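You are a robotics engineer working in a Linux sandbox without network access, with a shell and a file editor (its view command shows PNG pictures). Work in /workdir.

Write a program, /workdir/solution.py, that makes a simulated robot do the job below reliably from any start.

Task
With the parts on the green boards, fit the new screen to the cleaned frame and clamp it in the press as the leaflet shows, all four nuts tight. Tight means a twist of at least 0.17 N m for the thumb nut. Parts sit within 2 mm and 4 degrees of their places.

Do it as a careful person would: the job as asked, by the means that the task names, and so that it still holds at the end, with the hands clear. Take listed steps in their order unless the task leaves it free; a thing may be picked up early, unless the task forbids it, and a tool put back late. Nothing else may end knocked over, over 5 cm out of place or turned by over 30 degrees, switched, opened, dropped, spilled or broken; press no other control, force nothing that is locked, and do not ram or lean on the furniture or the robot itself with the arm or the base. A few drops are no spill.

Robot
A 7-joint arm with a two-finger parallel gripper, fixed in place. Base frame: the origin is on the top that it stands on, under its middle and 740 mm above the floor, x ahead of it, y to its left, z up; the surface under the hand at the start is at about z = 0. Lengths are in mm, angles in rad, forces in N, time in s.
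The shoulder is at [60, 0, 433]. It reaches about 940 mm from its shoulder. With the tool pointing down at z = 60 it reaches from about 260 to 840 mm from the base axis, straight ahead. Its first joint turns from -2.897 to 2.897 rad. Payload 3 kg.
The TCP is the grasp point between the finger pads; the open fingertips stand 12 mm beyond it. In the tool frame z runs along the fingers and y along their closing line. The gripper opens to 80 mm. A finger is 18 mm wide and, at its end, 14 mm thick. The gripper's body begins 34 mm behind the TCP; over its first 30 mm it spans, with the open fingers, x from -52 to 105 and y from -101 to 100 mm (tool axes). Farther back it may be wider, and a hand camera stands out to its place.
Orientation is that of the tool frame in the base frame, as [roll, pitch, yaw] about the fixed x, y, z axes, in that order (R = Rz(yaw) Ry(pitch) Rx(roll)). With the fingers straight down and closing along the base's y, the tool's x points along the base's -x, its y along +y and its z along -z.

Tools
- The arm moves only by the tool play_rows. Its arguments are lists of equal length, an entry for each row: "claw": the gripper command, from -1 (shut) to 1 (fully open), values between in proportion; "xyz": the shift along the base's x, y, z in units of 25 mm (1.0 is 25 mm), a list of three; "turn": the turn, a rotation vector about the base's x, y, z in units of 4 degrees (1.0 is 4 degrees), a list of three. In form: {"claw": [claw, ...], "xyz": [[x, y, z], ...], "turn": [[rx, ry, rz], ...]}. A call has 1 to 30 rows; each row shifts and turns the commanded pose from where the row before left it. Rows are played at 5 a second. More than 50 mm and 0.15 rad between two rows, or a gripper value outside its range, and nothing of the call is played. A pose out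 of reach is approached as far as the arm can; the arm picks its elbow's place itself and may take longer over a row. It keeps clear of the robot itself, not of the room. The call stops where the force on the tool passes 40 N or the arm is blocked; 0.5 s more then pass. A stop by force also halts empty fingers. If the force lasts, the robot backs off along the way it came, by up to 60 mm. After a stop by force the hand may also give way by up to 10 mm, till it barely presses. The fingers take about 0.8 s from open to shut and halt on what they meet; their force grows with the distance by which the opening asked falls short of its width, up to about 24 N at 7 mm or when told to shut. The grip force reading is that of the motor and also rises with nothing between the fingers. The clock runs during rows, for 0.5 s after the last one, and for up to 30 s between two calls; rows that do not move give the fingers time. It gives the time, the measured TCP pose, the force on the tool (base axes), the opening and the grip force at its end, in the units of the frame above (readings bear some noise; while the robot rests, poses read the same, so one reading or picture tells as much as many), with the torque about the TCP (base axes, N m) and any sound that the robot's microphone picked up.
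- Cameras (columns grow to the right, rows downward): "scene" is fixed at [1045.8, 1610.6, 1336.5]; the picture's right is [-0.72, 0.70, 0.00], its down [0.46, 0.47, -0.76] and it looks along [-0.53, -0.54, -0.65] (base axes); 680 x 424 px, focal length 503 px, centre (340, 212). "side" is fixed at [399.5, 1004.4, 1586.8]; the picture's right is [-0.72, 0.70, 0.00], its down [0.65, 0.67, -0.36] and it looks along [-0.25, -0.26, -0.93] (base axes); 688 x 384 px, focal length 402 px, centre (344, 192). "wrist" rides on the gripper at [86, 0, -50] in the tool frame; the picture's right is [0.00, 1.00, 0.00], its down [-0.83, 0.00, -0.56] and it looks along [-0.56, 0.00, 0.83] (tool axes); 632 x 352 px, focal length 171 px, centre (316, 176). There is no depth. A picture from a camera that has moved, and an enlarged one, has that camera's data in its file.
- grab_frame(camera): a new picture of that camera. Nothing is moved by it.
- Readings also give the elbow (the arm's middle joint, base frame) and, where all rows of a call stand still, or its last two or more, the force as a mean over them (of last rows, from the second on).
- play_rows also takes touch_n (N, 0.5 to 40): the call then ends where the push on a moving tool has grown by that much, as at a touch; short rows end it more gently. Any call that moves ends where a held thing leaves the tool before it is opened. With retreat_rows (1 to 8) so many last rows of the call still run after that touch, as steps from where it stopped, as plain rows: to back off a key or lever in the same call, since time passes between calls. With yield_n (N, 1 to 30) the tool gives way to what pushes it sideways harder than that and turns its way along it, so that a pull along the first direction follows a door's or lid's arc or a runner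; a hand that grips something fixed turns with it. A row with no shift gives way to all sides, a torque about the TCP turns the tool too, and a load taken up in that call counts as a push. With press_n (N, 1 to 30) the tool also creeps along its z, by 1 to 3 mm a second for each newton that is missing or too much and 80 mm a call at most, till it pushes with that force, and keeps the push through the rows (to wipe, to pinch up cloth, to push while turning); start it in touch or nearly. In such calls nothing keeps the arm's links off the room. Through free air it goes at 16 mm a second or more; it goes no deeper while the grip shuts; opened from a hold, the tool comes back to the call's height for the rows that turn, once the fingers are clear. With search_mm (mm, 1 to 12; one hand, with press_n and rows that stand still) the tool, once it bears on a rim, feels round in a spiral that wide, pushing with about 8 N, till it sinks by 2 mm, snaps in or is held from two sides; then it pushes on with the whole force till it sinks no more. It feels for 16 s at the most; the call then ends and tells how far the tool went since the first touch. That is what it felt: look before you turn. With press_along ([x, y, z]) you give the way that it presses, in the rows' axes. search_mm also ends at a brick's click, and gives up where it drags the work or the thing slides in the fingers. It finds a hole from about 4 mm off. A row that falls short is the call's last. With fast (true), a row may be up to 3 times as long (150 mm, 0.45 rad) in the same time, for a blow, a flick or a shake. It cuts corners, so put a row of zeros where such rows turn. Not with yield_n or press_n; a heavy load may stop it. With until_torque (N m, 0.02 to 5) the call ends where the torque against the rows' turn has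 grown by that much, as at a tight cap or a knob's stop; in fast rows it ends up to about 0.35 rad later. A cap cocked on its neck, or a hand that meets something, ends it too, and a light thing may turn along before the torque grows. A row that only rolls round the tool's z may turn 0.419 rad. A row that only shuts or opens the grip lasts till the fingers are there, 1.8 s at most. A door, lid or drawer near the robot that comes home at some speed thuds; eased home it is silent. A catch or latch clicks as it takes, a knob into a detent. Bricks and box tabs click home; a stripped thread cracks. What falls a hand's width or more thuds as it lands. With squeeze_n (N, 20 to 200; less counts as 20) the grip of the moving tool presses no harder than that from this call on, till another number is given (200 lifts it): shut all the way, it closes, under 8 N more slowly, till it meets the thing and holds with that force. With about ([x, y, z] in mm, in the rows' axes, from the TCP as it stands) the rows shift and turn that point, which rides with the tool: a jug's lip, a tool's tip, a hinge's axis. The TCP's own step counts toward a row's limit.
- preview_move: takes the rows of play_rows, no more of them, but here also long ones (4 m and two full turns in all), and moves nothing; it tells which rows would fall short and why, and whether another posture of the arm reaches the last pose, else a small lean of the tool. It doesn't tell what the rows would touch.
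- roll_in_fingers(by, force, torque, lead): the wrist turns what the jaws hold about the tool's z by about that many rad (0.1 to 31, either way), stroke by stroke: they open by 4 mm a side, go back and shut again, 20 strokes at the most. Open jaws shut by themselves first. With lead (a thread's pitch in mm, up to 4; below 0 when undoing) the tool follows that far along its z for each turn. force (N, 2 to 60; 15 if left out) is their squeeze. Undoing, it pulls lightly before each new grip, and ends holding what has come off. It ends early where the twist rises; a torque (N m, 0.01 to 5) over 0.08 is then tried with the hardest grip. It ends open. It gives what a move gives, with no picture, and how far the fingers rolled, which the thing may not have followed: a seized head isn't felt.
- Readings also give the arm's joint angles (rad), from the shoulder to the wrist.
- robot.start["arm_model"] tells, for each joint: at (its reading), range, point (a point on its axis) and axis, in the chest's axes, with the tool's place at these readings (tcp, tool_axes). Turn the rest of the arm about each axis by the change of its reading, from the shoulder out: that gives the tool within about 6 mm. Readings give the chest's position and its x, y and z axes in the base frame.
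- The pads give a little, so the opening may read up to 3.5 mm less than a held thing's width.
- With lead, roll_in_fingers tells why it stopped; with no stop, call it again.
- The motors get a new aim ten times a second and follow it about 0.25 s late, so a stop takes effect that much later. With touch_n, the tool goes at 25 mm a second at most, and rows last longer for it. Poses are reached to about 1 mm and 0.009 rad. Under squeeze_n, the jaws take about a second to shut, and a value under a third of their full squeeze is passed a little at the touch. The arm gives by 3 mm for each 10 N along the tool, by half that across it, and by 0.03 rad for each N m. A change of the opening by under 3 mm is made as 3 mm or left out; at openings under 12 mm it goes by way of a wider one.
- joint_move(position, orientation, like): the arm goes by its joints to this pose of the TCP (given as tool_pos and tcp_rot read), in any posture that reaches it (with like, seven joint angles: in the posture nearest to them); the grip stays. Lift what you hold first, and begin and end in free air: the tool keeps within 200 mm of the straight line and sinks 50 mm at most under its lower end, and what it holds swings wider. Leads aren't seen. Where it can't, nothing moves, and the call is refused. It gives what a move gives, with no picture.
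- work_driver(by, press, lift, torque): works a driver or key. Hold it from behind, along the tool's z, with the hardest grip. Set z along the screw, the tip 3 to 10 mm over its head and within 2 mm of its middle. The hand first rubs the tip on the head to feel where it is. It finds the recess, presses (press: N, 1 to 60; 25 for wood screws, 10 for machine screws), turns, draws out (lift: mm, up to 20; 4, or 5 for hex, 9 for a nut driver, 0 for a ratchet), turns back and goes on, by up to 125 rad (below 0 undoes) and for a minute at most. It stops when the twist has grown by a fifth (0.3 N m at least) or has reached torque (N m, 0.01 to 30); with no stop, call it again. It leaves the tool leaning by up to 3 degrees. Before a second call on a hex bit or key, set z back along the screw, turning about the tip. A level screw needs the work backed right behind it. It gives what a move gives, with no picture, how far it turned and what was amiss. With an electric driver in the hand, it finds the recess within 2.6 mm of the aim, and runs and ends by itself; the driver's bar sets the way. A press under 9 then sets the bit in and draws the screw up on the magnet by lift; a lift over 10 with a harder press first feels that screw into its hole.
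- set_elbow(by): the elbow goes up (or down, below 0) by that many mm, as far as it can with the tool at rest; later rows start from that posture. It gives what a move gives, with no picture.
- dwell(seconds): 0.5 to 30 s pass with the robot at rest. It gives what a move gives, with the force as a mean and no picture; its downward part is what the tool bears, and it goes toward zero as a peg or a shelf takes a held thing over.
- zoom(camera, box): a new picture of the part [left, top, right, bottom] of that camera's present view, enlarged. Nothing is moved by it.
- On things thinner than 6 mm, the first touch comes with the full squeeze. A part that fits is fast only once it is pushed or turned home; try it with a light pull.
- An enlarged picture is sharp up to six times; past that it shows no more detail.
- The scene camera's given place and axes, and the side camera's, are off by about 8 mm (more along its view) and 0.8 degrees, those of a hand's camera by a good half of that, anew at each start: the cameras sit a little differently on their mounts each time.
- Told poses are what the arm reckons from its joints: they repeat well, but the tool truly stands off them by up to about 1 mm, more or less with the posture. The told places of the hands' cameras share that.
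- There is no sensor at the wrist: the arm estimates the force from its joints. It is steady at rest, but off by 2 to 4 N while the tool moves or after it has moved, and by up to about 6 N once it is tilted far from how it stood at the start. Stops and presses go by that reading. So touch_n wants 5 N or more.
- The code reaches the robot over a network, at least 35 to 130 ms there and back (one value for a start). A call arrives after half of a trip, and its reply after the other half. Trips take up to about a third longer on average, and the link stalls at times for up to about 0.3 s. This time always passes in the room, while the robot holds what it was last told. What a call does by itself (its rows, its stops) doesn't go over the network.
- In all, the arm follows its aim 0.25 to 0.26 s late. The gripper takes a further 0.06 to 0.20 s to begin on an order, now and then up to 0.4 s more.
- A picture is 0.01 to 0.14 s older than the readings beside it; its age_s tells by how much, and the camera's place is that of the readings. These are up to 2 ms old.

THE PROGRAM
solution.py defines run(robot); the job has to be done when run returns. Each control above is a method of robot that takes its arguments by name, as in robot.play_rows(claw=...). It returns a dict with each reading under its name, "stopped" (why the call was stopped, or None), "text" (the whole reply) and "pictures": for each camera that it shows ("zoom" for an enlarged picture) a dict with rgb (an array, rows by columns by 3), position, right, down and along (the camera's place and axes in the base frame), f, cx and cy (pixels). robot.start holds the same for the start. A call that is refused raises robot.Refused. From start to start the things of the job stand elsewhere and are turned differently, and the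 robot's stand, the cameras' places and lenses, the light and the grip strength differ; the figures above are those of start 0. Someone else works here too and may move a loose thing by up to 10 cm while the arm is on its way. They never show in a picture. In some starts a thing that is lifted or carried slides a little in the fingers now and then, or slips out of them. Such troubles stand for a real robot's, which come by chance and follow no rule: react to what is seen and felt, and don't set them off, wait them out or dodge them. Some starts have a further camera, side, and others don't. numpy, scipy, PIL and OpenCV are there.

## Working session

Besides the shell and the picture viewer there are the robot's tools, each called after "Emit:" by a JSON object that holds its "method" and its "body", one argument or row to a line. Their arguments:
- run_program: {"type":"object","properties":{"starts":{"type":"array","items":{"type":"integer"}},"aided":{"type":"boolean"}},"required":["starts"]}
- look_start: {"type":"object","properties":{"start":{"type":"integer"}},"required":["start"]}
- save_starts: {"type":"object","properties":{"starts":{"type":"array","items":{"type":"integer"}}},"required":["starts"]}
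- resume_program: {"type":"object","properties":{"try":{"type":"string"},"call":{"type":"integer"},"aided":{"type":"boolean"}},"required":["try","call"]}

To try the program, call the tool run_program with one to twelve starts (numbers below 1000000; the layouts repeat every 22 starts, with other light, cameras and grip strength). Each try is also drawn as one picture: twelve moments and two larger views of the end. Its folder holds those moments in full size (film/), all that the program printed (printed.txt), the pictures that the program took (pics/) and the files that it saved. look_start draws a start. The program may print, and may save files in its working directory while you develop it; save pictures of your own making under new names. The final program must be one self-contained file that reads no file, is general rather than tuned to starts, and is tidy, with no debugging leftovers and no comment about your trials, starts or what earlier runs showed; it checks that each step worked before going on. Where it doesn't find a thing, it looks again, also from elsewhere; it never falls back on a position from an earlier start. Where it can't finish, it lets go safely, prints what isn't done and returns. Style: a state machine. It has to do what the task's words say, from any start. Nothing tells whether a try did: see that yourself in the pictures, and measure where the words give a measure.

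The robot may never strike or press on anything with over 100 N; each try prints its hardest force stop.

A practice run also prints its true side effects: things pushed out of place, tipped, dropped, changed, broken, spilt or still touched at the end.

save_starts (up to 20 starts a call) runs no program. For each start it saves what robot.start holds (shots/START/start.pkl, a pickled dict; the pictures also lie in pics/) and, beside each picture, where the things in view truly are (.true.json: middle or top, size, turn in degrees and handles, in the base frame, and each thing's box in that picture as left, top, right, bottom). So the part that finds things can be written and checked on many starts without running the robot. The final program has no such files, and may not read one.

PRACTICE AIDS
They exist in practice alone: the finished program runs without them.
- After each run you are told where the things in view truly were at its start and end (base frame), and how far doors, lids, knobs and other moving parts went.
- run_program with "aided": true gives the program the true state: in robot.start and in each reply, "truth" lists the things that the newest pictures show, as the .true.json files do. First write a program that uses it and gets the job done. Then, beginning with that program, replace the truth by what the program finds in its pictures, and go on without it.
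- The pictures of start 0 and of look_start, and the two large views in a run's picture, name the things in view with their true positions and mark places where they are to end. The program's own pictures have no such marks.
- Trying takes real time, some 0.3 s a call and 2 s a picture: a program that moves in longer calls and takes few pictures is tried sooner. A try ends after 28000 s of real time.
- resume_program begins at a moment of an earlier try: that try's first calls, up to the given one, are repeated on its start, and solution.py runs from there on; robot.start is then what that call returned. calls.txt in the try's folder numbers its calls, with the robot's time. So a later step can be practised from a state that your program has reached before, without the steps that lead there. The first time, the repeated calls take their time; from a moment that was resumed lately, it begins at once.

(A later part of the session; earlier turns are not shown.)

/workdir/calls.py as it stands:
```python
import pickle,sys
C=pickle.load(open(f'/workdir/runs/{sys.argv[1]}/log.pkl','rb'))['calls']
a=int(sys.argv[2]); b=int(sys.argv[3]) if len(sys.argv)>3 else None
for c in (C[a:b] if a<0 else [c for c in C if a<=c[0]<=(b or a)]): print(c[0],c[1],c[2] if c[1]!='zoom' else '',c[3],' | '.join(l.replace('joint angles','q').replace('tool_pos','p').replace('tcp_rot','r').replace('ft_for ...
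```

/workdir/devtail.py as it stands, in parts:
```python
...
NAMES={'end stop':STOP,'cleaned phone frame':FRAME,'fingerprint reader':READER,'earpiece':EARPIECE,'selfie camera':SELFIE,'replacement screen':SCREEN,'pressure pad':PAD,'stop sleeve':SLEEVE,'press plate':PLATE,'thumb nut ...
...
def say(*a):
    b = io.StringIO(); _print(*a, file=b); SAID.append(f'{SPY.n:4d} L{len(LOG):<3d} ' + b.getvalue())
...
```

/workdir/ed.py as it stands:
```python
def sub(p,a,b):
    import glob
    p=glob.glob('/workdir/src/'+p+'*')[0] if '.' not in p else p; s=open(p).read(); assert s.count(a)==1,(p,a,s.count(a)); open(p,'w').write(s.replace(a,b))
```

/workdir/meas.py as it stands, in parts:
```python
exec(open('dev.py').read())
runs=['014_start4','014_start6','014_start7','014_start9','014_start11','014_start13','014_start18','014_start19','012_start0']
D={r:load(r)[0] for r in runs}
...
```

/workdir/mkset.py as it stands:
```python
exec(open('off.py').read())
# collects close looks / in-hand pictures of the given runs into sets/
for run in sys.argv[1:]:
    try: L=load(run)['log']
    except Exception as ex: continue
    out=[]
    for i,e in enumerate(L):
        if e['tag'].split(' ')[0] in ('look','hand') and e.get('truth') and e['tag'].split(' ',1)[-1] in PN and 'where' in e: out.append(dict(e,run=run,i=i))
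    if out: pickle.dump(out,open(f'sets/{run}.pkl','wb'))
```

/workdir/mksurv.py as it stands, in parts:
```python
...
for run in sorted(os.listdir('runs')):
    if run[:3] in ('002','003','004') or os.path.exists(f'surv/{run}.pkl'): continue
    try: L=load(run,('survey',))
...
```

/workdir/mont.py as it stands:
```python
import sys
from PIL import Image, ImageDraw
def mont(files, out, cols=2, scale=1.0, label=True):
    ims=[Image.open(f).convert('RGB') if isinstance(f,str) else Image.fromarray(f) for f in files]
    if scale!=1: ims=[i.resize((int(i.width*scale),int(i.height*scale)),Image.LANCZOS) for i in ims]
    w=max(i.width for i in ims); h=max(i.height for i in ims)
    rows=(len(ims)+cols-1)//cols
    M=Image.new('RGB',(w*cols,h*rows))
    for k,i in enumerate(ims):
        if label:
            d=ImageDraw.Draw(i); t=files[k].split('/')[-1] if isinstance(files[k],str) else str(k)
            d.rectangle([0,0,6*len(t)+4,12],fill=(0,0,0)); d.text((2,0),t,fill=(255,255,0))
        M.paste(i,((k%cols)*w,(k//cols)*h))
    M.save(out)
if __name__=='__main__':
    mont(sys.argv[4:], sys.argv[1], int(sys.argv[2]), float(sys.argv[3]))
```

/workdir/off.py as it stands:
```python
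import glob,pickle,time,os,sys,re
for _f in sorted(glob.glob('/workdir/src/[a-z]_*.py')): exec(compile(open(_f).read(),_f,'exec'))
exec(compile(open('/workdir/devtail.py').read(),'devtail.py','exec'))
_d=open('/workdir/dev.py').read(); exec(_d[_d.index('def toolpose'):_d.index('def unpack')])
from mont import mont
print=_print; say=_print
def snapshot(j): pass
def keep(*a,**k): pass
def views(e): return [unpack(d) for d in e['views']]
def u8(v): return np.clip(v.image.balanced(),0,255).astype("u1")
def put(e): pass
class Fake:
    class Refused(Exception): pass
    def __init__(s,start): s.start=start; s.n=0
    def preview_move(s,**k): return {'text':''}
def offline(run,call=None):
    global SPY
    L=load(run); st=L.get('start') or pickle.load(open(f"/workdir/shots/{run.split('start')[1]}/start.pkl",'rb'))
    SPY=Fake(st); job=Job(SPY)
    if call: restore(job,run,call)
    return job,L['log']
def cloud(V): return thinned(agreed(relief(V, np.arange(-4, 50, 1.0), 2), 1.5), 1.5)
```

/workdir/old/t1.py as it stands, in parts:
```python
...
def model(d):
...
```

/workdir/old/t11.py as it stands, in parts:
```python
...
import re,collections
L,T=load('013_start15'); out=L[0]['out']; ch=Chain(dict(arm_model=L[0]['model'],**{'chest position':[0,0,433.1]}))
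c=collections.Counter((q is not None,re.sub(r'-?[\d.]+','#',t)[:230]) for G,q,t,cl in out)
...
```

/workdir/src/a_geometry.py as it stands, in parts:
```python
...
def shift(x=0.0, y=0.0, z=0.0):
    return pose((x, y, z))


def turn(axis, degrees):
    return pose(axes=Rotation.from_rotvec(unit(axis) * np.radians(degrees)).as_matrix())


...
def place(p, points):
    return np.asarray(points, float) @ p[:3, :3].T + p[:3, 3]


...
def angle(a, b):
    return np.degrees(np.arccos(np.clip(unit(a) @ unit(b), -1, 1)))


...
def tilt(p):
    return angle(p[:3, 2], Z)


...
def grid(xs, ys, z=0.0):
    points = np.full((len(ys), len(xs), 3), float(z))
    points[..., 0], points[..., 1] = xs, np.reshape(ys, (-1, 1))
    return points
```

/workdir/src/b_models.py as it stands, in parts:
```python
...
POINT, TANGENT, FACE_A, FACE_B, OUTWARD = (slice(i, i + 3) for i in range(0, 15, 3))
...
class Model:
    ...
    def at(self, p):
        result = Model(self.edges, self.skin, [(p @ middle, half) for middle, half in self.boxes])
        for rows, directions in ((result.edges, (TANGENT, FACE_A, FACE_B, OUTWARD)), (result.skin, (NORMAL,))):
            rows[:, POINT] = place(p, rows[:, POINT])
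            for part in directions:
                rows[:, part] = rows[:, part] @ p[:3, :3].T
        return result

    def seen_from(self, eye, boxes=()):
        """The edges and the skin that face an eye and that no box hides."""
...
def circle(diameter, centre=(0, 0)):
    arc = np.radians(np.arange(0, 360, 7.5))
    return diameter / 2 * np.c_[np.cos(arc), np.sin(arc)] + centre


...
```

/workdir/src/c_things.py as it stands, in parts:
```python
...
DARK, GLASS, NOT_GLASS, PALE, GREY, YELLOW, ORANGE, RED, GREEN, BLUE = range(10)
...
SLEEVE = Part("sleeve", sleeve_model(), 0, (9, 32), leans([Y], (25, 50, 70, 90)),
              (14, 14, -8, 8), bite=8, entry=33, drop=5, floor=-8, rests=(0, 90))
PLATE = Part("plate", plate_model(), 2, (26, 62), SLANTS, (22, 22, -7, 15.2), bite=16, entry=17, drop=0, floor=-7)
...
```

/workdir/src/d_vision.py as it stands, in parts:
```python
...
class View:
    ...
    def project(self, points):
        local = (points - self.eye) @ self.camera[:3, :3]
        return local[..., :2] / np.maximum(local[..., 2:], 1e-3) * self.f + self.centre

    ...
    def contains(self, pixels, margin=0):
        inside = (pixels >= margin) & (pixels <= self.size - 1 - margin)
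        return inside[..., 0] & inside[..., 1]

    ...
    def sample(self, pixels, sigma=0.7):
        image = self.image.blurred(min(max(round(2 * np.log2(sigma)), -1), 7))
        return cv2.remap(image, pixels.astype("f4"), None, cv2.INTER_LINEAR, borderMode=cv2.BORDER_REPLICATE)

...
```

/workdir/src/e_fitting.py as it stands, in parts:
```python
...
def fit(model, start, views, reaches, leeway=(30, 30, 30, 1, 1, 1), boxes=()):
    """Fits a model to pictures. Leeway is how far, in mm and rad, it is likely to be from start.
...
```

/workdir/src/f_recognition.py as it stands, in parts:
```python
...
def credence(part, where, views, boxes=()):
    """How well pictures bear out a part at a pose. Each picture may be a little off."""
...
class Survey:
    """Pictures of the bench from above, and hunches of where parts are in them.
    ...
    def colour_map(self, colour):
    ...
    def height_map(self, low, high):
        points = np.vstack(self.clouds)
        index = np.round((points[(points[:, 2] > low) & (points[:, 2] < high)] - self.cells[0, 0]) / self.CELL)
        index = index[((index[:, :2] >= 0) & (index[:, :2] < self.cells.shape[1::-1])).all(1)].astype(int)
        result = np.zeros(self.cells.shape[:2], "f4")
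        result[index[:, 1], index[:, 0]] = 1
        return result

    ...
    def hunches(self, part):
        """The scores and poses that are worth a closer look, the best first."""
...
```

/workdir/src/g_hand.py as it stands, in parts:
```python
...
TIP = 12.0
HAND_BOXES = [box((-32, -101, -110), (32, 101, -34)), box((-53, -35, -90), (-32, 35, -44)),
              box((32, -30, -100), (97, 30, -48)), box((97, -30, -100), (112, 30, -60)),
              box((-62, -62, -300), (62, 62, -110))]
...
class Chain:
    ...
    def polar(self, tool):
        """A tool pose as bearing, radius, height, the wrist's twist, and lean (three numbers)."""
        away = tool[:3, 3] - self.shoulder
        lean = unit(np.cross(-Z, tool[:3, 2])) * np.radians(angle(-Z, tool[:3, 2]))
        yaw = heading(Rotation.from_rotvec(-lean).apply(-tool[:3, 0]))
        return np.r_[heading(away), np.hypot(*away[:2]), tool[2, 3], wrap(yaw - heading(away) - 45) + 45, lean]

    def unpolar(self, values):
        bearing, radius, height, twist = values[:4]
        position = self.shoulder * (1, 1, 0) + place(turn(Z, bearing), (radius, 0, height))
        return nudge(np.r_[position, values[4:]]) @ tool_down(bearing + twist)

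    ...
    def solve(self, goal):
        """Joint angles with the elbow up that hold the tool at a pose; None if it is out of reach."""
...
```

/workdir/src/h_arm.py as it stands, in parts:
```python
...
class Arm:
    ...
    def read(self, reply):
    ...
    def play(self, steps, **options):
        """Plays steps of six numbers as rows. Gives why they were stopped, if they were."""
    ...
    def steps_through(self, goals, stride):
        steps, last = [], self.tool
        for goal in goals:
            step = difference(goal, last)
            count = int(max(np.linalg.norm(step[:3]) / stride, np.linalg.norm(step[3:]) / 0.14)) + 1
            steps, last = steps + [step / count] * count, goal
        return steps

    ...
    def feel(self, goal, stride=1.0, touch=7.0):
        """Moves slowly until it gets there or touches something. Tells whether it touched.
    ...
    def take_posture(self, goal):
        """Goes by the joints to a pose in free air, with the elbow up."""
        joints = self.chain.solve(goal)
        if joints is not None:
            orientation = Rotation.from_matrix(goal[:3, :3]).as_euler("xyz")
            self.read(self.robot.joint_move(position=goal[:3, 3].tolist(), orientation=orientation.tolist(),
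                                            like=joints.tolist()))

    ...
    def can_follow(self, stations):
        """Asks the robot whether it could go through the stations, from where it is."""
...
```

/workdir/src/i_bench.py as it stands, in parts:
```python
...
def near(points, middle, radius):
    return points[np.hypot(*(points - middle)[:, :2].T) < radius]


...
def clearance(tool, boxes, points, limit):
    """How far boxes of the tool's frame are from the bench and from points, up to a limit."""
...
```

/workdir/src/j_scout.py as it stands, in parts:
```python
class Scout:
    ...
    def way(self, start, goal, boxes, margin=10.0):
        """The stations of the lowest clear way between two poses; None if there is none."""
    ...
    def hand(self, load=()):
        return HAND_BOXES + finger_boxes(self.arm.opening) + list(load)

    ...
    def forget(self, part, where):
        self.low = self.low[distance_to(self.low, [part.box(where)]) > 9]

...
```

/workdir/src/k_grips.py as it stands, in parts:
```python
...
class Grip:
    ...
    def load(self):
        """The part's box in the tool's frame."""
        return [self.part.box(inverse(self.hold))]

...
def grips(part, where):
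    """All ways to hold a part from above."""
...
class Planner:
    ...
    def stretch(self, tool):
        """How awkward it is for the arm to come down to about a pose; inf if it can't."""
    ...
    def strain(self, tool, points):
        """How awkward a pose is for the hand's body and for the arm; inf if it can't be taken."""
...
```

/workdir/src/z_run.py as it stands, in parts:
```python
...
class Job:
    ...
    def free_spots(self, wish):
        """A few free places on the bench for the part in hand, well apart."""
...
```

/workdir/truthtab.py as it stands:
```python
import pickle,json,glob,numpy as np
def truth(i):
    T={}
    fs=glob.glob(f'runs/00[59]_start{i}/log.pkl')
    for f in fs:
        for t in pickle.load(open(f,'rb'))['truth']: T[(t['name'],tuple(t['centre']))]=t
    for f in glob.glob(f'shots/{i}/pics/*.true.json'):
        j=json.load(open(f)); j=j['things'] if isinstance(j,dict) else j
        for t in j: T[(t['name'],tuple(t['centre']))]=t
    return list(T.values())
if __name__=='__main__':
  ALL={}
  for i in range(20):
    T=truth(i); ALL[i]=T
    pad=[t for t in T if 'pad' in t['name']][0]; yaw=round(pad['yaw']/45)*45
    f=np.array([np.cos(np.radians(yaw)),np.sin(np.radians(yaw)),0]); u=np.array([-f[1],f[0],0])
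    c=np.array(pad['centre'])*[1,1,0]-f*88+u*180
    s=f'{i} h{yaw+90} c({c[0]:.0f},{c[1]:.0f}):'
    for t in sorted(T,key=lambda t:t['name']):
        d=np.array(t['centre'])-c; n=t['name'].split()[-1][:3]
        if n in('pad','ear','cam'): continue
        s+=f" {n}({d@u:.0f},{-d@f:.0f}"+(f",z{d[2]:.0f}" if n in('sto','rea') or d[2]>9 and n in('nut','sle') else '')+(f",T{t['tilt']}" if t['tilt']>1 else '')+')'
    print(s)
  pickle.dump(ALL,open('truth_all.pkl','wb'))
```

```bash
cd /workdir && python3 - <<'EOF'
exec(open('off.py').read())
for run in ('014_start13','014_start19','013_start15'):
    L=load(run); e=L['log'][0]
    try:
        e['args']=(e['press'][:3,3],620,False); V=views(e); S=Survey(V,*e['args']); print(run,len(V),V[0].f,V[0].size)
        pickle.dump(dict(e=e,clouds=S.clouds,truth=L['truth']),open(f'surv/{run}.pkl','wb'))
    except Exception as x: print(run,repr(x), e.keys(), e['views'][0].keys())
EOF
cat > sv.py <<'EOF'
exec(open('off.py').read())
from truthtab import truth as _truth
def surveys(only=None):
    for f in sorted(glob.glob('surv/*.pkl'),key=lambda f:int(f.split('start')[1][:-4])):
        n=int(f.split('start')[1][:-4])
        if only and n not in only: continue
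        d=pickle.load(open(f,'rb')); e=d['e']; S=Survey.__new__(Survey)
        S.views,S.middle,S.astray,S.clouds,S.ranked=views(e),e['args'][0],False,d['clouds'],{}
        S.cells=np.float32(grid(*(np.arange(c-620,c+620,2.0) for c in S.middle[:2]),10)); S.press=e['press']; S.low=e['low']; S.tall=e['tall']
        T={(t['name'],tuple(np.round(np.array(t['centre'][:2])/6))):t for t in _truth(n)}
        yield n,S,list(T.values())
def of(T,part): 
    out=[]
    for t in T:
        if NAMES.get(t['name']) is part and all(np.linalg.norm(np.subtract(t['centre'],o['centre']))>6 for o in out): out.append(t)
    return out
EOF
cat > t.py <<'EOF'
exec(open('sv.py').read())
def spots(S,signs,spacing,n=400):
    signs=signs.copy(); out=[]
    for _ in range(n):
        _,st,_,(c,r)=cv2.minMaxLoc(signs)
        if st<=0.01: break
        cv2.circle(signs,(c,r),int(spacing/2),0,-1); out.append(np.r_[S.cells[r,c,:2],st])
    return np.array(out)
G=lambda m,s: cv2.GaussianBlur(m,(0,0),s/2)
for n,S,T in surveys():
    H=S.height_map(9,32); H2=S.height_map(11,24)
    row=f'{n:2d}'
    for m in (G(H,4.9)-0.7*G(H,14), G(H,4.9)-1.5*G(H,14), G(H2,4.9)-1.5*G(H2,14), G(H,4.9)/(0.05+G(H,14))*np.minimum(G(H,4.9),.15), G(H2,4)-2*G(H2,10)):
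        sp=spots(S,m,12.7); row+=f' |{len(sp):4d}:'
        for t in of(T,SLEEVE):
            d=np.hypot(*(sp[:,:2]-t['centre'][:2]).T); i=np.flatnonzero(d<8); row+=f" {i[0] if len(i) else -1:3d}{'L' if 60<t['tilt']<120 else ' '}"
    print(row,flush=True)
EOF
python3 t.py
```

```text
014_start13 16 346.1 [632 352]
014_start19 16 346.1 [632 352]
 0 | 400:   6    1   27   10  | 260:  14    9  108   29  | 248:  15   10   32   25  | 400:  30   22  132   55  |  40:  -1   -1   -1   -1 
 1 | 400:  26    0    1    6  | 253:   4    1    3   16  | 243:   4    2    3   12  | 400:   2   10   13   34  |  31:  13   -1   -1   -1 
 2 | 400:   8    0    5    4  | 239:  23    1   11   10  | 218:  20    1   13   11  | 400:  39    5   28   27  |  39:  -1   17   -1   -1 
 4 | 400:   1    4    7  | 239:   7   20   40  | 224:   6   16   34  | 400:  26   39   55  |  40:  -1   -1   -1 
 5 | 400:   6   10    0    2  | 260:  27   37    8   13  | 240:  27   35   11   16  | 400:  44   58   22   29  |  54:  -1   -1   -1   -1 
 6 | 400:   0   -1L  12    5  | 256:   3  140L  23   11  | 235:   3   16L  17   10  | 400:  10  139L  39   28  |  36:  -1   -1L  -1   -1 
 7 | 400:  86    6  166L | 229: 184   20   33L | 214: 179   19   -1L | 400: 174   40   28L |  31:  -1   -1   -1L
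 8 | 400:  29L | 240:  55L | 226: 131L | 400:  61L |  40:  -1L
 9 | 400:   9L   0  248    1  | 224:   8L   1   25    7  | 211:   9L   0   23    5  | 400:  -1L  15    1   20  |  24:  -1L  -1    6   -1 
10 | 400:   1    6    0    4  | 233:   1   18    0   10  | 230:   1   15    0    8  | 400:   9   30    6   22  |  29:  -1   -1   28   -1 
11 | 400:   3    1    2  | 287:  10    7    8  | 264:  11    7    9  | 400:  31   22   28  |  70:  -1   -1   -1 
12 | 400:   8    6    7    0  | 242:  26   14   18    2  | 226:  19   14   17    2  | 400:  47   37   41   13  |  44:  -1   -1   -1   -1 
13 | 400:   1   32    0    5  | 285:   6    0    3   47  | 257:   7    2    1   38  | 400:  24    0   20   89  |  88:  -1    1   -1   -1 
16 | 400:   3    0   14    9  | 255:  12    9   44   26  | 227:  12    9   38   16  | 400:  27   24   68   47  |  44:  -1   -1   -1   -1 
17 | 400:   1    0    5    3  | 250:   0    1   15   10  | 248:   1    2   15   13  | 400:   6    7   48   27  |  44:  -1   -1   -1   -1 
18 | 400:   4    0   14    8  | 247:  16    0   51   20  | 238:  12    1   32   14  | 400:  34    4   68   35  |  38:  -1   -1   -1   -1 
19 | 400:   0    5    6   16  | 273:   0   32   35   91  | 246:   0   29   26   57  | 400:   3   59   61  119  |  82:  65   -1   -1   -1 Traceback (most recent call last):
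  File "<stdin>", line 5, in <module>
KeyError: 'press'

During handling of the above exception, another exception occurred:

Traceback (most recent call last):
  File "<stdin>", line 7, in <module>
IndexError: list index out of range
```

```bash
cd /workdir && python3 - <<'EOF'
from ed import sub
sub('f_', '''        if size < 20:
            signs -= (1 if at_home else 0.7) * cv2.GaussianBlur(signs, (0, 0), 2 * size / self.CELL)
        for _ in range(30 if part.radius > 20 else 150):
            _, strength, _, (column, row) = cv2.minMaxLoc(signs)
            if strength < 0.05:
''', '''        surround, faintest = (1, 0.05) if at_home else (1.5, 0.01) if by_height and size < 10 else (0.7, 0.05)
        if size < 20:
            signs -= surround * cv2.GaussianBlur(signs, (0, 0), 2 * size / self.CELL)
        for _ in range(30 if part.radius > 20 else 300 if part is SLEEVE else 150):
            _, strength, _, (column, row) = cv2.minMaxLoc(signs)
            if strength < faintest:
''')
sub('f_', '''        if at_home:
            signs = -self.colour_map(GREEN)
        elif isinstance(part.sign, tuple):
''', '''        by_height = isinstance(part.sign, tuple)
        if at_home:
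            signs = -self.colour_map(GREEN)
        elif by_height:
''')
EOF
cat > t.py <<'EOF'
exec(open('sv.py').read())
out=[]
for n,S,T in surveys(eval(sys.argv[1])):
    t0=time.process_time(); H=S.hunches(SLEEVE); TT=[t for t in T if NAMES.get(t['name']) is SLEEVE]; C=np.vstack(S.clouds)
    for i,(s,w) in enumerate(H):
        d=min(np.hypot(*(np.array(t['centre'])-w[:3,3])[:2]) for t in TT)
        if i>=30 and d>8: continue
        V=sorted([v for v in S.views if v.contains(v.project(w[:3,3]),5)],key=lambda v:np.linalg.norm(v.eye-w[:3,3]))[:3]
        w2,sh=fit(SLEEVE.model,w,V,(2,1.5,1.2),(3,3,3,.002,.002,.2))
        sd=[];mn=[]
        for v in V:
            sk=SLEEVE.model.at(w2).seen_from(v.eye)[1][:,POINT]; px=v.sample(v.project(sk)[None])[0]; l=np.log(px.mean(1)+20); sd.append(l.std()); mn.append(np.median(px.mean(1)))
        r=np.hypot(*(C-w2[:3,3])[:,:2].T); top=w2[2,3]+7
        inner=((r<10)&(abs(C[:,2]-top+1)<4.5)).sum(); low=((r<7)&(C[:,2]<top-6)).sum(); ring=((r>13)&(r<22)&(C[:,2]>top-6)).sum()
        out.append(dict(n=n,i=i,true=d<8,s=s,z=w2[2,3],tilt=tilt(w2),sh=sh,cr=credence(SLEEVE,w2,V),sd=np.mean(sd),mn=np.mean(mn),inner=inner,low=low,ring=ring,w=w2))
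    print(n,'%.0fs'%(time.process_time()-t0),[(o['i'],round(o['s'],2)) for o in out if o['n']==n and o['true']],flush=True)
pickle.dump(out,open(f'sl{sys.argv[2]}.pkl','wb'))
EOF
export OMP_NUM_THREADS=1; (python3 t.py '[0,1,2,4,6,7,19,18]' a > o1.txt &  python3 t.py '[8,9,10,11,12,13,16,17]' b > o2.txt; wait); cat o1.txt o2.txt
```

```text
0 43s [(0, np.float32(1.23)), (1, np.float32(1.21)), (2, np.float32(1.21)), (3, np.float32(1.17))]
1 41s [(0, np.float32(1.27)), (1, np.float32(1.18)), (2, np.float32(1.09)), (3, np.float32(1.08))]
2 42s [(0, np.float32(1.25)), (1, np.float32(1.24)), (2, np.float32(1.23)), (3, np.float32(1.21))]
4 41s [(0, np.float32(1.23)), (1, np.float32(1.2)), (2, np.float32(1.18))]
6 57s [(0, np.float32(1.22)), (1, np.float32(1.15)), (2, np.float32(1.11)), (3, np.float32(0.84))]
7 44s [(0, np.float32(1.26)), (2, np.float32(1.04)), (4, np.float32(0.87))]
18 49s [(0, np.float32(1.25)), (1, np.float32(1.23)), (2, np.float32(1.23)), (3, np.float32(1.07))]
19 58s [(0, np.float32(1.3)), (1, np.float32(1.16)), (2, np.float32(1.16)), (3, np.float32(1.11))]
8 38s [(7, np.float32(0.8))]
9 37s [(0, np.float32(1.09)), (1, np.float32(1.05)), (2, np.float32(1.04)), (3, np.float32(0.89))]
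10 38s [(0, np.float32(1.14)), (1, np.float32(1.14)), (2, np.float32(0.99)), (3, np.float32(0.99))]
11 49s [(0, np.float32(1.22)), (1, np.float32(1.22)), (3, np.float32(1.0))]
12 53s [(0, np.float32(1.22)), (1, np.float32(1.17)), (2, np.float32(1.15)), (3, np.float32(1.1)), (40, np.float32(0.59))]
13 55s [(0, np.float32(1.23)), (1, np.float32(1.17)), (2, np.float32(1.13)), (3, np.float32(1.06)), (204, np.float32(0.2))]
16 50s [(0, np.float32(1.28)), (1, np.float32(1.26)), (2, np.float32(1.23)), (3, np.float32(1.18))]
17 57s [(0, np.float32(1.24)), (1, np.float32(1.24)), (2, np.float32(1.15)), (3, np.float32(1.1))]
```

```bash
cd /workdir && python3 - <<'EOF'
import pickle,numpy as np
O=pickle.load(open('sla.pkl','rb'))+pickle.load(open('slb.pkl','rb'))
f=lambda o:print(f"{o['n']:2d} {o['i']:2d} {'T' if o['true'] else ' '} s{o['s']:.2f} z{o['z']:.0f} t{o['tilt']:.0f} sh{o['sh']:.2f} cr{o['cr']:.2f} sd{o['sd']:.2f} mn{o['mn']:.0f} in{o['inner']} low{o['low']} ring{o['ring']}")
for o in O:
    if o['true'] and (o['s']<1.05 or o['n'] in(0,16)): f(o)
print()
for o in sorted([o for o in O if not o['true']],key=lambda o:-o['s'])[:45]: f(o)
EOF
```

```text
 0  0 T s1.23 z8 t0 sh0.58 cr0.58 sd0.14 mn173 in297 low0 ring80
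 0  1 T s1.21 z9 t0 sh0.56 cr0.54 sd0.18 mn164 in343 low0 ring147
 0  2 T s1.21 z10 t0 sh0.59 cr0.60 sd0.12 mn163 in569 low0 ring72
 0  3 T s1.17 z8 t0 sh0.55 cr0.61 sd0.18 mn172 in578 low4 ring94
 6  3 T s0.84 z12 t90 sh0.37 cr0.38 sd0.16 mn157 in69 low72 ring15
 7  2 T s1.04 z13 t0 sh0.59 cr0.59 sd0.18 mn165 in406 low0 ring245
 7  4 T s0.87 z8 t90 sh0.36 cr0.41 sd0.14 mn159 in115 low31 ring54
 8  7 T s0.80 z7 t90 sh0.31 cr0.35 sd0.15 mn179 in257 low14 ring144
 9  1 T s1.05 z8 t0 sh0.47 cr0.48 sd0.12 mn135 in30 low0 ring0
 9  2 T s1.04 z7 t0 sh0.43 cr0.48 sd0.10 mn151 in174 low40 ring16
 9  3 T s0.89 z7 t90 sh0.38 cr0.41 sd0.16 mn160 in154 low1 ring109
10  2 T s0.99 z10 t0 sh0.43 cr0.47 sd0.08 mn161 in561 low16 ring2
10  3 T s0.99 z8 t0 sh0.45 cr0.45 sd0.08 mn162 in382 low33 ring7
11  3 T s1.00 z9 t0 sh0.45 cr0.48 sd0.16 mn189 in551 low13 ring39
12 40 T s0.59 z26 t0 sh0.17 cr0.19 sd0.19 mn115 in0 low178 ring0
13 204 T s0.20 z28 t90 sh0.16 cr0.10 sd0.22 mn128 in0 low199 ring0
16  0 T s1.28 z14 t0 sh0.59 cr0.61 sd0.07 mn202 in606 low0 ring122
16  1 T s1.26 z8 t0 sh0.58 cr0.64 sd0.10 mn183 in293 low13 ring32
16  2 T s1.23 z9 t0 sh0.61 cr0.63 sd0.12 mn173 in374 low0 ring39
16  3 T s1.18 z14 t0 sh0.60 cr0.60 sd0.24 mn199 in664 low37 ring55

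 8  0   s1.16 z9 t0 sh0.61 cr0.63 sd0.10 mn194 in523 low48 ring4
 7  1   s1.12 z8 t0 sh0.58 cr0.61 sd0.04 mn180 in325 low34 ring33
 8  1   s1.12 z8 t0 sh0.60 cr0.63 sd0.07 mn189 in578 low46 ring4
11  2   s1.12 z8 t0 sh0.57 cr0.61 sd0.15 mn166 in285 low11 ring0
 8  2   s1.11 z8 t0 sh0.59 cr0.61 sd0.09 mn177 in562 low27 ring3
 4  3   s1.06 z9 t0 sh0.52 cr0.56 sd0.21 mn163 in380 low2 ring7
 8  3   s0.91 z12 t0 sh0.28 cr0.30 sd0.31 mn155 in317 low0 ring513
 2  4   s0.90 z10 t90 sh0.25 cr0.26 sd0.08 mn131 in156 low0 ring262
 9  4   s0.88 z13 t0 sh0.31 cr0.30 sd0.27 mn149 in363 low0 ring462
10  4   s0.88 z11 t0 sh0.32 cr0.30 sd0.28 mn141 in307 low0 ring479
 8  4   s0.87 z25 t0 sh0.25 cr0.26 sd0.12 mn175 in41 low1 ring99
 7  3   s0.87 z26 t0 sh0.26 cr0.27 sd0.13 mn177 in43 low7 ring85
 4  4   s0.87 z7 t90 sh0.25 cr0.25 sd0.08 mn117 in91 low0 ring297
13  4   s0.86 z10 t90 sh0.26 cr0.27 sd0.07 mn130 in129 low0 ring197
16  4   s0.85 z12 t0 sh0.27 cr0.27 sd0.27 mn173 in314 low0 ring462
 8  5   s0.85 z11 t90 sh0.20 cr0.19 sd0.15 mn181 in1 low0 ring0
 1  4   s0.85 z13 t0 sh0.24 cr0.29 sd0.05 mn124 in288 low0 ring476
 2  5   s0.84 z7 t90 sh0.23 cr0.23 sd0.08 mn125 in132 low0 ring207
13  5   s0.84 z11 t0 sh0.29 cr0.29 sd0.33 mn126 in188 low0 ring340
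17  4   s0.84 z26 t0 sh0.21 cr0.23 sd0.14 mn161 in44 low4 ring99
18  4   s0.84 z26 t0 sh0.22 cr0.24 sd0.14 mn198 in40 low2 ring61
 2  6   s0.83 z18 t90 sh0.35 cr0.35 sd0.20 mn148 in72 low18 ring103
13  6   s0.83 z13 t90 sh0.19 cr0.25 sd0.07 mn126 in25 low55 ring75
16  5   s0.83 z7 t0 sh0.28 cr0.28 sd0.07 mn132 in205 low0 ring361
18  5   s0.81 z9 t0 sh0.15 cr0.18 sd0.32 mn164 in73 low0 ring608
 0  4   s0.81 z26 t0 sh0.25 cr0.26 sd0.12 mn179 in47 low5 ring94
16  6   s0.81 z26 t0 sh0.27 cr0.27 sd0.13 mn182 in58 low0 ring104
11  4   s0.81 z25 t0 sh0.25 cr0.26 sd0.14 mn191 in44 low7 ring81
13  7   s0.81 z12 t0 sh0.27 cr0.25 sd0.28 mn161 in261 low0 ring353
 4  5   s0.81 z9 t0 sh0.25 cr0.25 sd0.08 mn126 in162 low0 ring248
 8  6   s0.81 z17 t90 sh0.32 cr0.33 sd0.17 mn133 in3 low53 ring2
 6  4   s0.81 z26 t0 sh0.25 cr0.26 sd0.13 mn167 in26 low10 ring101
 8  8   s0.80 z8 t90 sh0.23 cr0.22 sd0.09 mn120 in256 low0 ring378
13  8   s0.80 z16 t90 sh0.25 cr0.25 sd0.16 mn145 in4 low7 ring0
13  9   s0.80 z20 t90 sh0.28 cr0.31 sd0.20 mn159 in1 low41 ring118
16  7   s0.80 z17 t90 sh0.32 cr0.33 sd0.15 mn130 in4 low31 ring23
19  4   s0.80 z7 t90 sh0.19 cr0.20 sd0.07 mn104 in123 low0 ring220
 2  7   s0.79 z13 t90 sh0.44 cr0.46 sd0.08 mn234 in78 low4 ring157
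16  8   s0.79 z7 t90 sh0.24 cr0.23 sd0.09 mn123 in188 low0 ring349
16  9   s0.79 z12 t0 sh0.14 cr0.15 sd0.10 mn139 in277 low3 ring554
17  5   s0.79 z17 t90 sh0.24 cr0.26 sd0.07 mn106 in0 low120 ring9
 7  5   s0.79 z8 t0 sh0.26 cr0.27 sd0.03 mn121 in302 low0 ring481
 2  8   s0.79 z27 t90 sh0.34 cr0.38 sd0.16 mn170 in0 low44 ring0
 8  9   s0.79 z13 t90 sh0.29 cr0.29 sd0.17 mn143 in88 low0 ring198
12  4   s0.79 z26 t0 sh0.26 cr0.27 sd0.12 mn149 in42 low4 ring55
```

```bash
cd /workdir && python3 calls.py 031_start10 1 12 | cut -c1-300; python3 calls.py 031_start10 157 172 | cut -c1-300; cat > t.py <<'EOF'
exec(open('off.py').read())
job,L=offline('031_start18',63); sc=job.scout
e=[e for e in L if e['tag']=='look plate'][0]; w=e['where']; job.part,job.seat,job.where=PLATE,None,w; sc.forget(PLATE,w); job.points=np.vstack([cloud(views(e)),sc.low])
G=grips(PLATE,w); print(len(G), job.arm.chain.polar(w)[:3], 'plate up', w[:3,2])
ok=[g for g in G if job.arm.chain.solve(w@g.hold) is not None] if 0 else []
seen=set()
for g in G:
    t=w@g.hold; k=tuple(np.round(t[:3,:3].ravel(),2))
    if k in seen: continue
    seen.add(k)
    if job.arm.chain.solve(t) is not None: print('lean %.0f'%angle(t[:3,2],-Z),'twist %.0f'%job.arm.chain.polar(t)[3],job.planner.stretch(t),job.planner.strain(t,job.points))
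print(len(job.free_spots(w[:3,3])))
EOF
python3 t.py
```

```text
1 zoom  0 
2 play_rows {} 3 t: 1.7 | p: [-107.1, 530.8, 400.4] | r: [3.14, 0.0, -3.141] | F: [-0.9, 0.3, -0.4] | opening: 80.0 | finger_force: 0.0 | q: [2.211, 0.059, -0.339, 2.082, 0.023, 1.004, 1.859]
3 joint_move {'position': [-75.17549439034696, 429.3488914548334, 430.0], 'orientation': [3.141592653589793, -0.2094395102393194, -1.265927802082422], 'like': [1.8756601286015882, -0.1661704302867561, 7.516606920460847e-05, 2.226565806227546, 6.453036049364589e-05, 1.2905930594146071, 0.000171733754
4 zoom  0 
5 zoom  0 
6 zoom  0 
7 zoom  0 
8 zoom  0 
9 play_rows {} 1 t: 7.1 | p: [-74.9, 429.4, 430.2] | r: [-3.14, -0.206, -1.269] | F: [-0.9, 0.9, -0.9] | mean force: [-0.79, 0.74, -0.89] | opening: 80.0 | finger_force: 0.1 | q: [1.834, -0.168, 0.04, 2.227, 0.005, 1.288, -0.002]
10 joint_move {'position': [-74.9101427643972, 429.4323018453688, 430.0], 'orientation': [3.141592653589793, -0.2094395102393194, -1.2665459186206638], 'like': [1.8750420120633375, -0.16617043028675538, 7.516606921286911e-05, 2.226565806227545, 6.45303604948185e-05, 1.2905930594146076, 0.00017173375
11 zoom  0 
12 zoom  0 
157 play_rows {} 3 t: 241.1 | p: [182.7, 371.6, 128.7] | r: [-3.14, -0.005, -0.52] | F: [0.4, 0.0, -1.9] | opening: 26.2 | finger_force: 0.0 | q: [0.969, 0.33, 0.18, 2.69, -0.468, 0.14, -1.019]
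158 zoom  0 
159 preview_move {} 11 would fall short: row 6 (row 6: the arm would meet the robot's body; short by 7.0 mm and 0.0 rad; another posture of the arm reaches the last pose)
160 preview_move {} 12 every row is in reach
161 play_rows {} 10 t: 253.7 | p: [141.8, 328.0, 73.4] | r: [-3.136, -0.138, -1.562] | F: [-0.6, 1.6, -0.7] | opening: 26.2 | finger_force: 0.1 | q: [1.407, 0.468, -0.07, 2.726, -0.066, 0.08, -0.169]
162 play_rows {} 1 t: 254.4 | p: [141.8, 328.0, 73.3] | r: [-3.136, -0.138, -1.562] | F: [-0.7, 1.5, -0.9] | mean force: [-0.57, 1.45, -0.87] | opening: 21.2 | finger_force: 0.1 | q: [1.407, 0.469, -0.07, 2.726, -0.066, 0.08, -0.169]
163 play_rows {} 1 t: 255.1 | p: [142.2, 328.1, 52.0] | r: [3.138, -0.143, -1.569] | F: [-1.9, 0.3, -1.4] | opening: 21.2 | finger_force: 0.0 | q: [1.384, 0.55, -0.051, 2.69, -0.063, 0.042, -0.169]
164 zoom  0 
165 play_rows {} 1 t: 256.4 | p: [142.3, 328.0, 52.0] | r: [3.138, -0.142, -1.569] | F: [-1.9, 0.4, -1.4] | mean force: [-1.86, 0.6, -1.35] | opening: 0.0 | finger_force: 20.0 | q: [1.384, 0.55, -0.051, 2.69, -0.063, 0.04, -0.169]
166 play_rows {} 2 t: 257.3 | p: [142.2, 323.8, 36.0] | r: [3.14, -0.005, -1.571] | F: [-0.5, 1.1, -0.8] | opening: 0.0 | finger_force: 19.8 | q: [1.333, 0.644, -0.028, 2.73, -0.079, -0.229, -0.183]
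167 play_rows {'touch_n': 6.0} 8 t: 259.4 | p: [142.2, 323.5, 34.7] | r: [3.14, -0.005, -1.571] | F: [-0.7, 1.5, -0.6] | opening: 0.0 | finger_force: 20.4 | q: [1.333, 0.649, -0.028, 2.728, -0.079, -0.23, -0.183]
168 play_rows {'press_n': 6, 'press_along': [0, 0, -1]} 6 t: 261.2 | p: [142.2, 323.4, 34.6] | r: [3.14, -0.005, -1.571] | F: [-1.3, 0.5, -0.1] | opening: 0.0 | finger_force: 20.3 | q: [1.517, 0.707, -0.367, 2.611, -1.047, -0.271, 0.693] | out of reach, approached as far as the arm can: row 1 (row 1
169 play_rows {} 1 t: 262.0 | p: [142.2, 323.5, 34.7] | r: [3.14, -0.005, -1.571] | F: [-1.1, 0.5, 0.2] | mean force: [-1.22, 0.57, 0.06] | opening: 0.0 | finger_force: 19.5 | q: [1.513, 0.707, -0.365, 2.611, -1.049, -0.271, 0.693]
170 play_rows {} 1 t: 262.9 | p: [141.9, 328.0, 51.9] | r: [-3.14, -0.14, -1.567] | F: [-0.3, 0.6, -0.3] | opening: 0.0 | finger_force: 19.8 | q: [1.014, 0.574, 0.12, 2.608, -0.972, 0.155, 0.522]
171 play_rows {} 1 t: 264.0 | p: [141.8, 328.1, 51.8] | r: [-3.14, -0.14, -1.567] | F: [-0.4, 0.3, -0.1] | mean force: [-0.26, 0.47, -0.2] | opening: 21.0 | finger_force: 0.0 | q: [1.016, 0.574, 0.12, 2.608, -0.972, 0.155, 0.52]
172 play_rows {} 2 t: 264.9 | p: [142.1, 330.8, 71.5] | r: [-3.14, -0.14, -1.567] | F: [0.6, -1.0, -0.8] | opening: 21.0 | finger_force: 0.2 | q: [0.946, 0.508, 0.199, 2.644, -0.902, 0.202, 0.456]
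11760 [ 33.2 838.7  26.6] plate up [0.1 0.1 1.0]
5
```

```bash
cd /workdir && cat ev.py; python3 mkset.py $(ls runs | grep 031_); cat > t.py <<'EOF'
exec(open('off.py').read())
def isolation(part,where,points):
    top = place(where, part.points)[:, 2].max()
    away = np.hypot(*(points[points[:, 2] > top - 6] - where[:3, 3])[:, :2].T)
    return (away < part.radius).sum() / ((away < 2.1 * part.radius).sum() + 20)
for f in sorted(glob.glob('sets/03*.pkl')):
    for e in pickle.load(open(f,'rb')):
        if e['tag']!='look sleeve': continue
        w=e['where']; V=views(e); b=credence(SLEEVE,w,V)
        T=[t for t in e['truth'] if 'sleeve' in t['name']]; d=min([np.linalg.norm(t['centre']-w[:3,3]) for t in T]+[999])
        if b<.25 or (d<4 and b>.56): continue
        print(e['run'],e['i'],'T' if d<4 else ' ','tilt %.0f z %.0f b %.2f iso %.2f'%(tilt(w),w[2,3],b,isolation(SLEEVE,w,cloud(V))),flush=True)
EOF
time python3 t.py
```

```text
exec(open('off.py').read())
def looks(name,pred=lambda t:True,runs='*'):
    part=PN[name]
    for f in sorted(glob.glob(f'sets/{runs}.pkl')):
        for e in pickle.load(open(f,'rb')):
            if e['tag']!='look '+name: continue
            T=[t for t in e['truth'] if NAMES.get(t['name']) is part]
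            t=min(T,key=lambda t:np.linalg.norm(t['centre']-e['point'])) if T else None
            if t is not None and np.linalg.norm(t['centre']-e['point'])>25: t=None
            if pred(t): yield e,t
def report(name,pred,runs='*',every=1):
    part=PN[name]
    for k,(e,t) in enumerate(looks(name,pred,runs)):
        if k%every: continue
        t0=time.process_time(); w,b=recognise(part,views(e),e['point'])
        err=np.linalg.norm(t['centre']-w[:3,3]) if t else -1
        print(e['run'],e['i'],'b %.2f tilt %.0f'%(b,tilt(w)),('T tilt %d err %.1f'%(t['tilt'],err)) if t else 'NONE','BAD' if t and (err>3 or abs(tilt(w)-t['tilt'])>7) else '','%.0fs'%(time.process_time()-t0),flush=True)
030_start2 46 T tilt 0 z 8 b 0.55 iso 0.86
030_start7 6 T tilt 0 z 13 b 0.46 iso 0.80
031_start0 14 T tilt 0 z 9 b 0.45 iso 0.86
031_start0 15 T tilt 0 z 9 b 0.38 iso 0.82
031_start0 17 T tilt 0 z 9 b 0.54 iso 0.78
031_start10 19 T tilt 0 z 9 b 0.54 iso 0.90
031_start10 20 T tilt 0 z 9 b 0.48 iso 0.84
031_start10 21 T tilt 0 z 9 b 0.55 iso 0.86
031_start11 20 T tilt 0 z 8 b 0.49 iso 0.81
031_start11 23   tilt 73 z 22 b 0.26 iso 0.00
031_start16 40 T tilt 0 z 13 b 0.50 iso 0.87
031_start17 17 T tilt 0 z 8 b 0.54 iso 0.79
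031_start4 16 T tilt 0 z 9 b 0.44 iso 0.63
031_start6 16 T tilt 90 z 7 b 0.44 iso 0.61
031_start6 18 T tilt 90 z 6 b 0.46 iso 0.35
031_start6 21 T tilt 90 z 6 b 0.45 iso 0.44
031_start7 22 T tilt 0 z 10 b 0.55 iso 0.82
031_start7 24 T tilt 90 z 7 b 0.51 iso 0.70
031_start8 30   tilt 90 z 15 b 0.29 iso 0.33
031_start8 31   tilt 90 z 15 b 0.35 iso 0.22
031_start8 33   tilt 90 z 16 b 0.31 iso 0.34
031_start8 34   tilt 90 z 14 b 0.28 iso 0.19
031_start8 42   tilt 90 z 14 b 0.26 iso 0.19
031_start8 43   tilt 90 z 16 b 0.29 iso 0.30
031_start8 45   tilt 90 z 15 b 0.31 iso 0.20
031_start8 46   tilt 89 z 15 b 0.25 iso 0.38
031_start8 48   tilt 90 z 15 b 0.32 iso 0.18
031_start8 49   tilt 90 z 15 b 0.27 iso 0.22
031_start8 50   tilt 90 z 12 b 0.25 iso 0.27
031_start8 51   tilt 89 z 20 b 0.29 iso 0.49
031_start8 52   tilt 90 z 16 b 0.27 iso 0.25
031_start8 57   tilt 90 z 11 b 0.26 iso 0.36
031_start8 60   tilt 89 z 9 b 0.29 iso 0.22
031_start8 66   tilt 90 z 14 b 0.28 iso 0.36
031_start8 70   tilt 90 z 15 b 0.26 iso 0.31
031_start8 71   tilt 90 z 16 b 0.37 iso 0.27
031_start8 75   tilt 90 z 16 b 0.26 iso 0.13
031_start8 76   tilt 90 z 16 b 0.30 iso 0.29
031_start8 78   tilt 90 z 16 b 0.27 iso 0.29
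031_start8 79   tilt 90 z 15 b 0.26 iso 0.18
031_start8 80   tilt 90 z 15 b 0.33 iso 0.18
031_start8 81   tilt 90 z 16 b 0.29 iso 0.16
031_start8 87   tilt 90 z 15 b 0.26 iso 0.25
031_start8 89   tilt 90 z 14 b 0.29 iso 0.19
031_start8 90   tilt 90 z 16 b 0.28 iso 0.34
031_start8 95   tilt 90 z 14 b 0.31 iso 0.17
031_start8 97   tilt 90 z 15 b 0.29 iso 0.17
031_start8 98   tilt 90 z 15 b 0.26 iso 0.26
031_start8 100   tilt 90 z 14 b 0.25 iso 0.15
031_start8 101   tilt 90 z 15 b 0.33 iso 0.14
031_start9 19 T tilt 0 z 9 b 0.52 iso 0.83
031_start9 37 T tilt 90 z 8 b 0.41 iso 0.55
031_start9 38 T tilt 90 z 8 b 0.41 iso 0.79
031_start9 41 T tilt 90 z 7 b 0.48 iso 0.77
031_start9 43 T tilt 90 z 7 b 0.39 iso 0.49
031_start9 44 T tilt 90 z 7 b 0.40 iso 0.00
031_start9 46 T tilt 0 z 8 b 0.40 iso 0.84
031_start9 47 T tilt 0 z 9 b 0.46 iso 0.78
031_start9 82   tilt 90 z 18 b 0.27 iso 0.33
031_start9 103   tilt 90 z 18 b 0.25 iso 0.31
real	1m29.198s
user	1m27.648s
sys	0m1.268s
```

```bash
cd /workdir && cp -r src old/src_031 && python3 - <<'EOF'
from ed import sub
# grips on round parts
sub('k_', '''    half = breadth / 2 if part.folds and part is not PLATE else 3.0
    face = grid(np.linspace(-half, half, 41), np.linspace(bottom, top, 21))[..., [0, 2, 1]].reshape(-1, 3)
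    face = place(turn(Y, -180 - pitch), face)
    wanted = min(2 * half, 18) * min(part.bite, top - bottom) / (2 * half * (top - bottom))
''', '''    half, margin = (0.5, 2) if part.round else (breadth / 2, 0)
    face = grid(np.linspace(-half, half, 41), np.linspace(bottom, top, 21))[..., [0, 2, 1]].reshape(-1, 3)
    face = place(turn(Y, -180 - pitch), face)
    wanted = min(2 * half, 18) * min(part.bite - margin, top - bottom) / (2 * half * (top - bottom))
''')
sub('k_', '''        beside = face[abs(face[:, 0] - offset) <= 9]
''', '''        beside = face[abs(face[:, 0] - offset) <= 9 - margin / 2]
''')
sub('k_', '''            covered = beside[(beside[:, 2] < depth + TIP) & (beside[:, 2] > depth - 6.5)]
            share = len(covered) / len(face) / wanted
            if share > 0.25:
''', '''            covered = beside[(beside[:, 2] < depth + TIP - margin) & (beside[:, 2] > depth - 6.5)]
            share = len(covered) / len(face) / wanted
            if share > (0.5 if part.round else 0.25):
''')
sub('k_', '''    """Places of the TCP beside a face of a part, for a hand pitched against it, with their costs."""
''', '''    """Places of the TCP beside a face of a part, for a hand pitched against it, with their costs.
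    A round part touches along a line, which has to lie well inside the pads."""
''')
sub('k_', '''    if not part.folds or part is PLATE:
''', '''    if part.round:
''')
sub('k_', '''        pitches = (0, 8, -8, 16, -16, 26, -26) if abs(plumb) < 12 else np.arange(-180, 180, 7.5)
''', '''        pitches = (0, 8, -8, 16, -16, 26, -26) + (35, -35) * part.round if abs(plumb) < 12 else np.arange(-180, 180, 7.5)
''')
sub('c_', '''        self.large, self.tiny, self.thin = self.radius > 50, self.radius < 10, body[3] - body[2] < 5
''', '''        self.large, self.tiny, self.thin = self.radius > 50, self.radius < 10, body[3] - body[2] < 5
        self.round = not folds or (self.large and body[0] == body[1])
''')
sub('k_', '''        if clearance(shift(z=30) @ tool, HAND_BOXES, near(self.scout.tall, tool[:3, 3], 330), 8) < 8:
            return np.inf
''', '''        tall = near(self.scout.tall, tool[:3, 3], 330)
        if any(clearance(shift(z=rise) @ tool, HAND_BOXES, tall, room) < room for rise, room in ((0, 6), (30, 8))):
            return np.inf
''')
# false obstruction
sub('j_', '''        elif arm.feel(goal, 5, 8):
''', '''        elif arm.feel(goal, 5, 8) and np.linalg.norm((arm.tool - goal)[:3, 3]) > 3:
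''')
sub('j_', '''            arm.take_posture(arm.chain.unpolar(np.r_[bearing, 450, 430, 0, 0, 0, 0]) @ turn(Y, 12))
''', '''            if not arm.take_posture(arm.chain.unpolar(np.r_[bearing, 450, 430, 0, 0, 0, 0]) @ turn(Y, 12)):
                continue
''')
sub('h_', '''        """Goes by the joints to a pose in free air, with the elbow up."""
        joints = self.chain.solve(goal)
        if joints is not None:
            orientation = Rotation.from_matrix(goal[:3, :3]).as_euler("xyz")
            self.read(self.robot.joint_move(position=goal[:3, 3].tolist(), orientation=orientation.tolist(),
                                            like=joints.tolist()))
''', '''        """Goes by the joints to a pose in free air, with the elbow up. Tells whether it could."""
        joints, orientation = self.chain.solve(goal), Rotation.from_matrix(goal[:3, :3]).as_euler("xyz")
        if joints is None:
            return False
        try:
            reply = self.robot.joint_move(position=goal[:3, 3].tolist(), orientation=orientation.tolist(),
                                          like=joints.tolist())
        except self.robot.Refused:
            return False
        return not self.read(reply)

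    def contorted(self):
        """Whether the wrist has flipped over, or is about to as the arm unfolds."""
        return abs(self.joints[4]) > (0.7 if self.joints[5] < 0 else 1.7)
''')
sub('j_', '''        ways = [self.way(before, goal, boxes) for before, goal in zip([self.arm.tool] + goals, goals)]
        return None not in ways and self.arm.can_follow(sum(ways, []))
''', '''        ways = [self.way(before, goal, boxes) for before, goal in zip([self.arm.tool] + goals, goals)]
        return None not in ways and self.arm.can_follow(sum(ways, []))

    def unwind(self, load=()):
        """Brings a contorted arm into an easy posture, high over the bench."""
        arm = self.arm
        if not arm.contorted():
            return
        bearing, radius, height, twist = arm.chain.polar(arm.tool)[:4]
        arm.play(arm.steps_through([shift(z=max(130 - height, 0)) @ arm.tool], 25))
        for outward, upward in ((420, 260), (440, 340), (450, 430)):
            goal = arm.chain.unpolar(np.r_[bearing, outward, upward, np.clip(twist, -45, 135), 0, 0, 0])
            if radius < 500 and clearance(goal, self.hand(load), self.tall, 50) >= 50 and arm.take_posture(goal):
                say('  unwound', arm.joints)  #D
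                return
''')
EOF
grep -n "can_visit\|\.travel(" src/*.py
```

```text
src/j_scout.py:43:    def can_visit(self, goals, boxes):
src/j_scout.py:130:                self.travel(tool)
src/j_scout.py:184:                if self.can_visit(tools, boxes):
src/j_scout.py:192:            self.travel(tool)
src/m_hands.py:120:            self.scout.travel(shift(z=10) @ goal @ grip.hold, grip.load())
src/m_hands.py:132:        self.scout.travel(shift(z=part.entry + 7) @ planned @ grip.hold, grip.load())
src/m_hands.py:166:        self.scout.travel(shift(z=9) @ tool, opening=0)
src/z_run.py:96:            if self.scout.can_visit(tools, HAND_BOXES + self.grip.fingers() + self.grip.load()):
src/z_run.py:131:        self.scout.travel(tool @ shift(z=-25), opening=grip.width + 2 * grip.gap)
src/z_run.py:194:        self.scout.travel(self.where @ self.grip.hold @ shift(z=-25), opening=self.grip.width + 2 * self.grip.gap)
```

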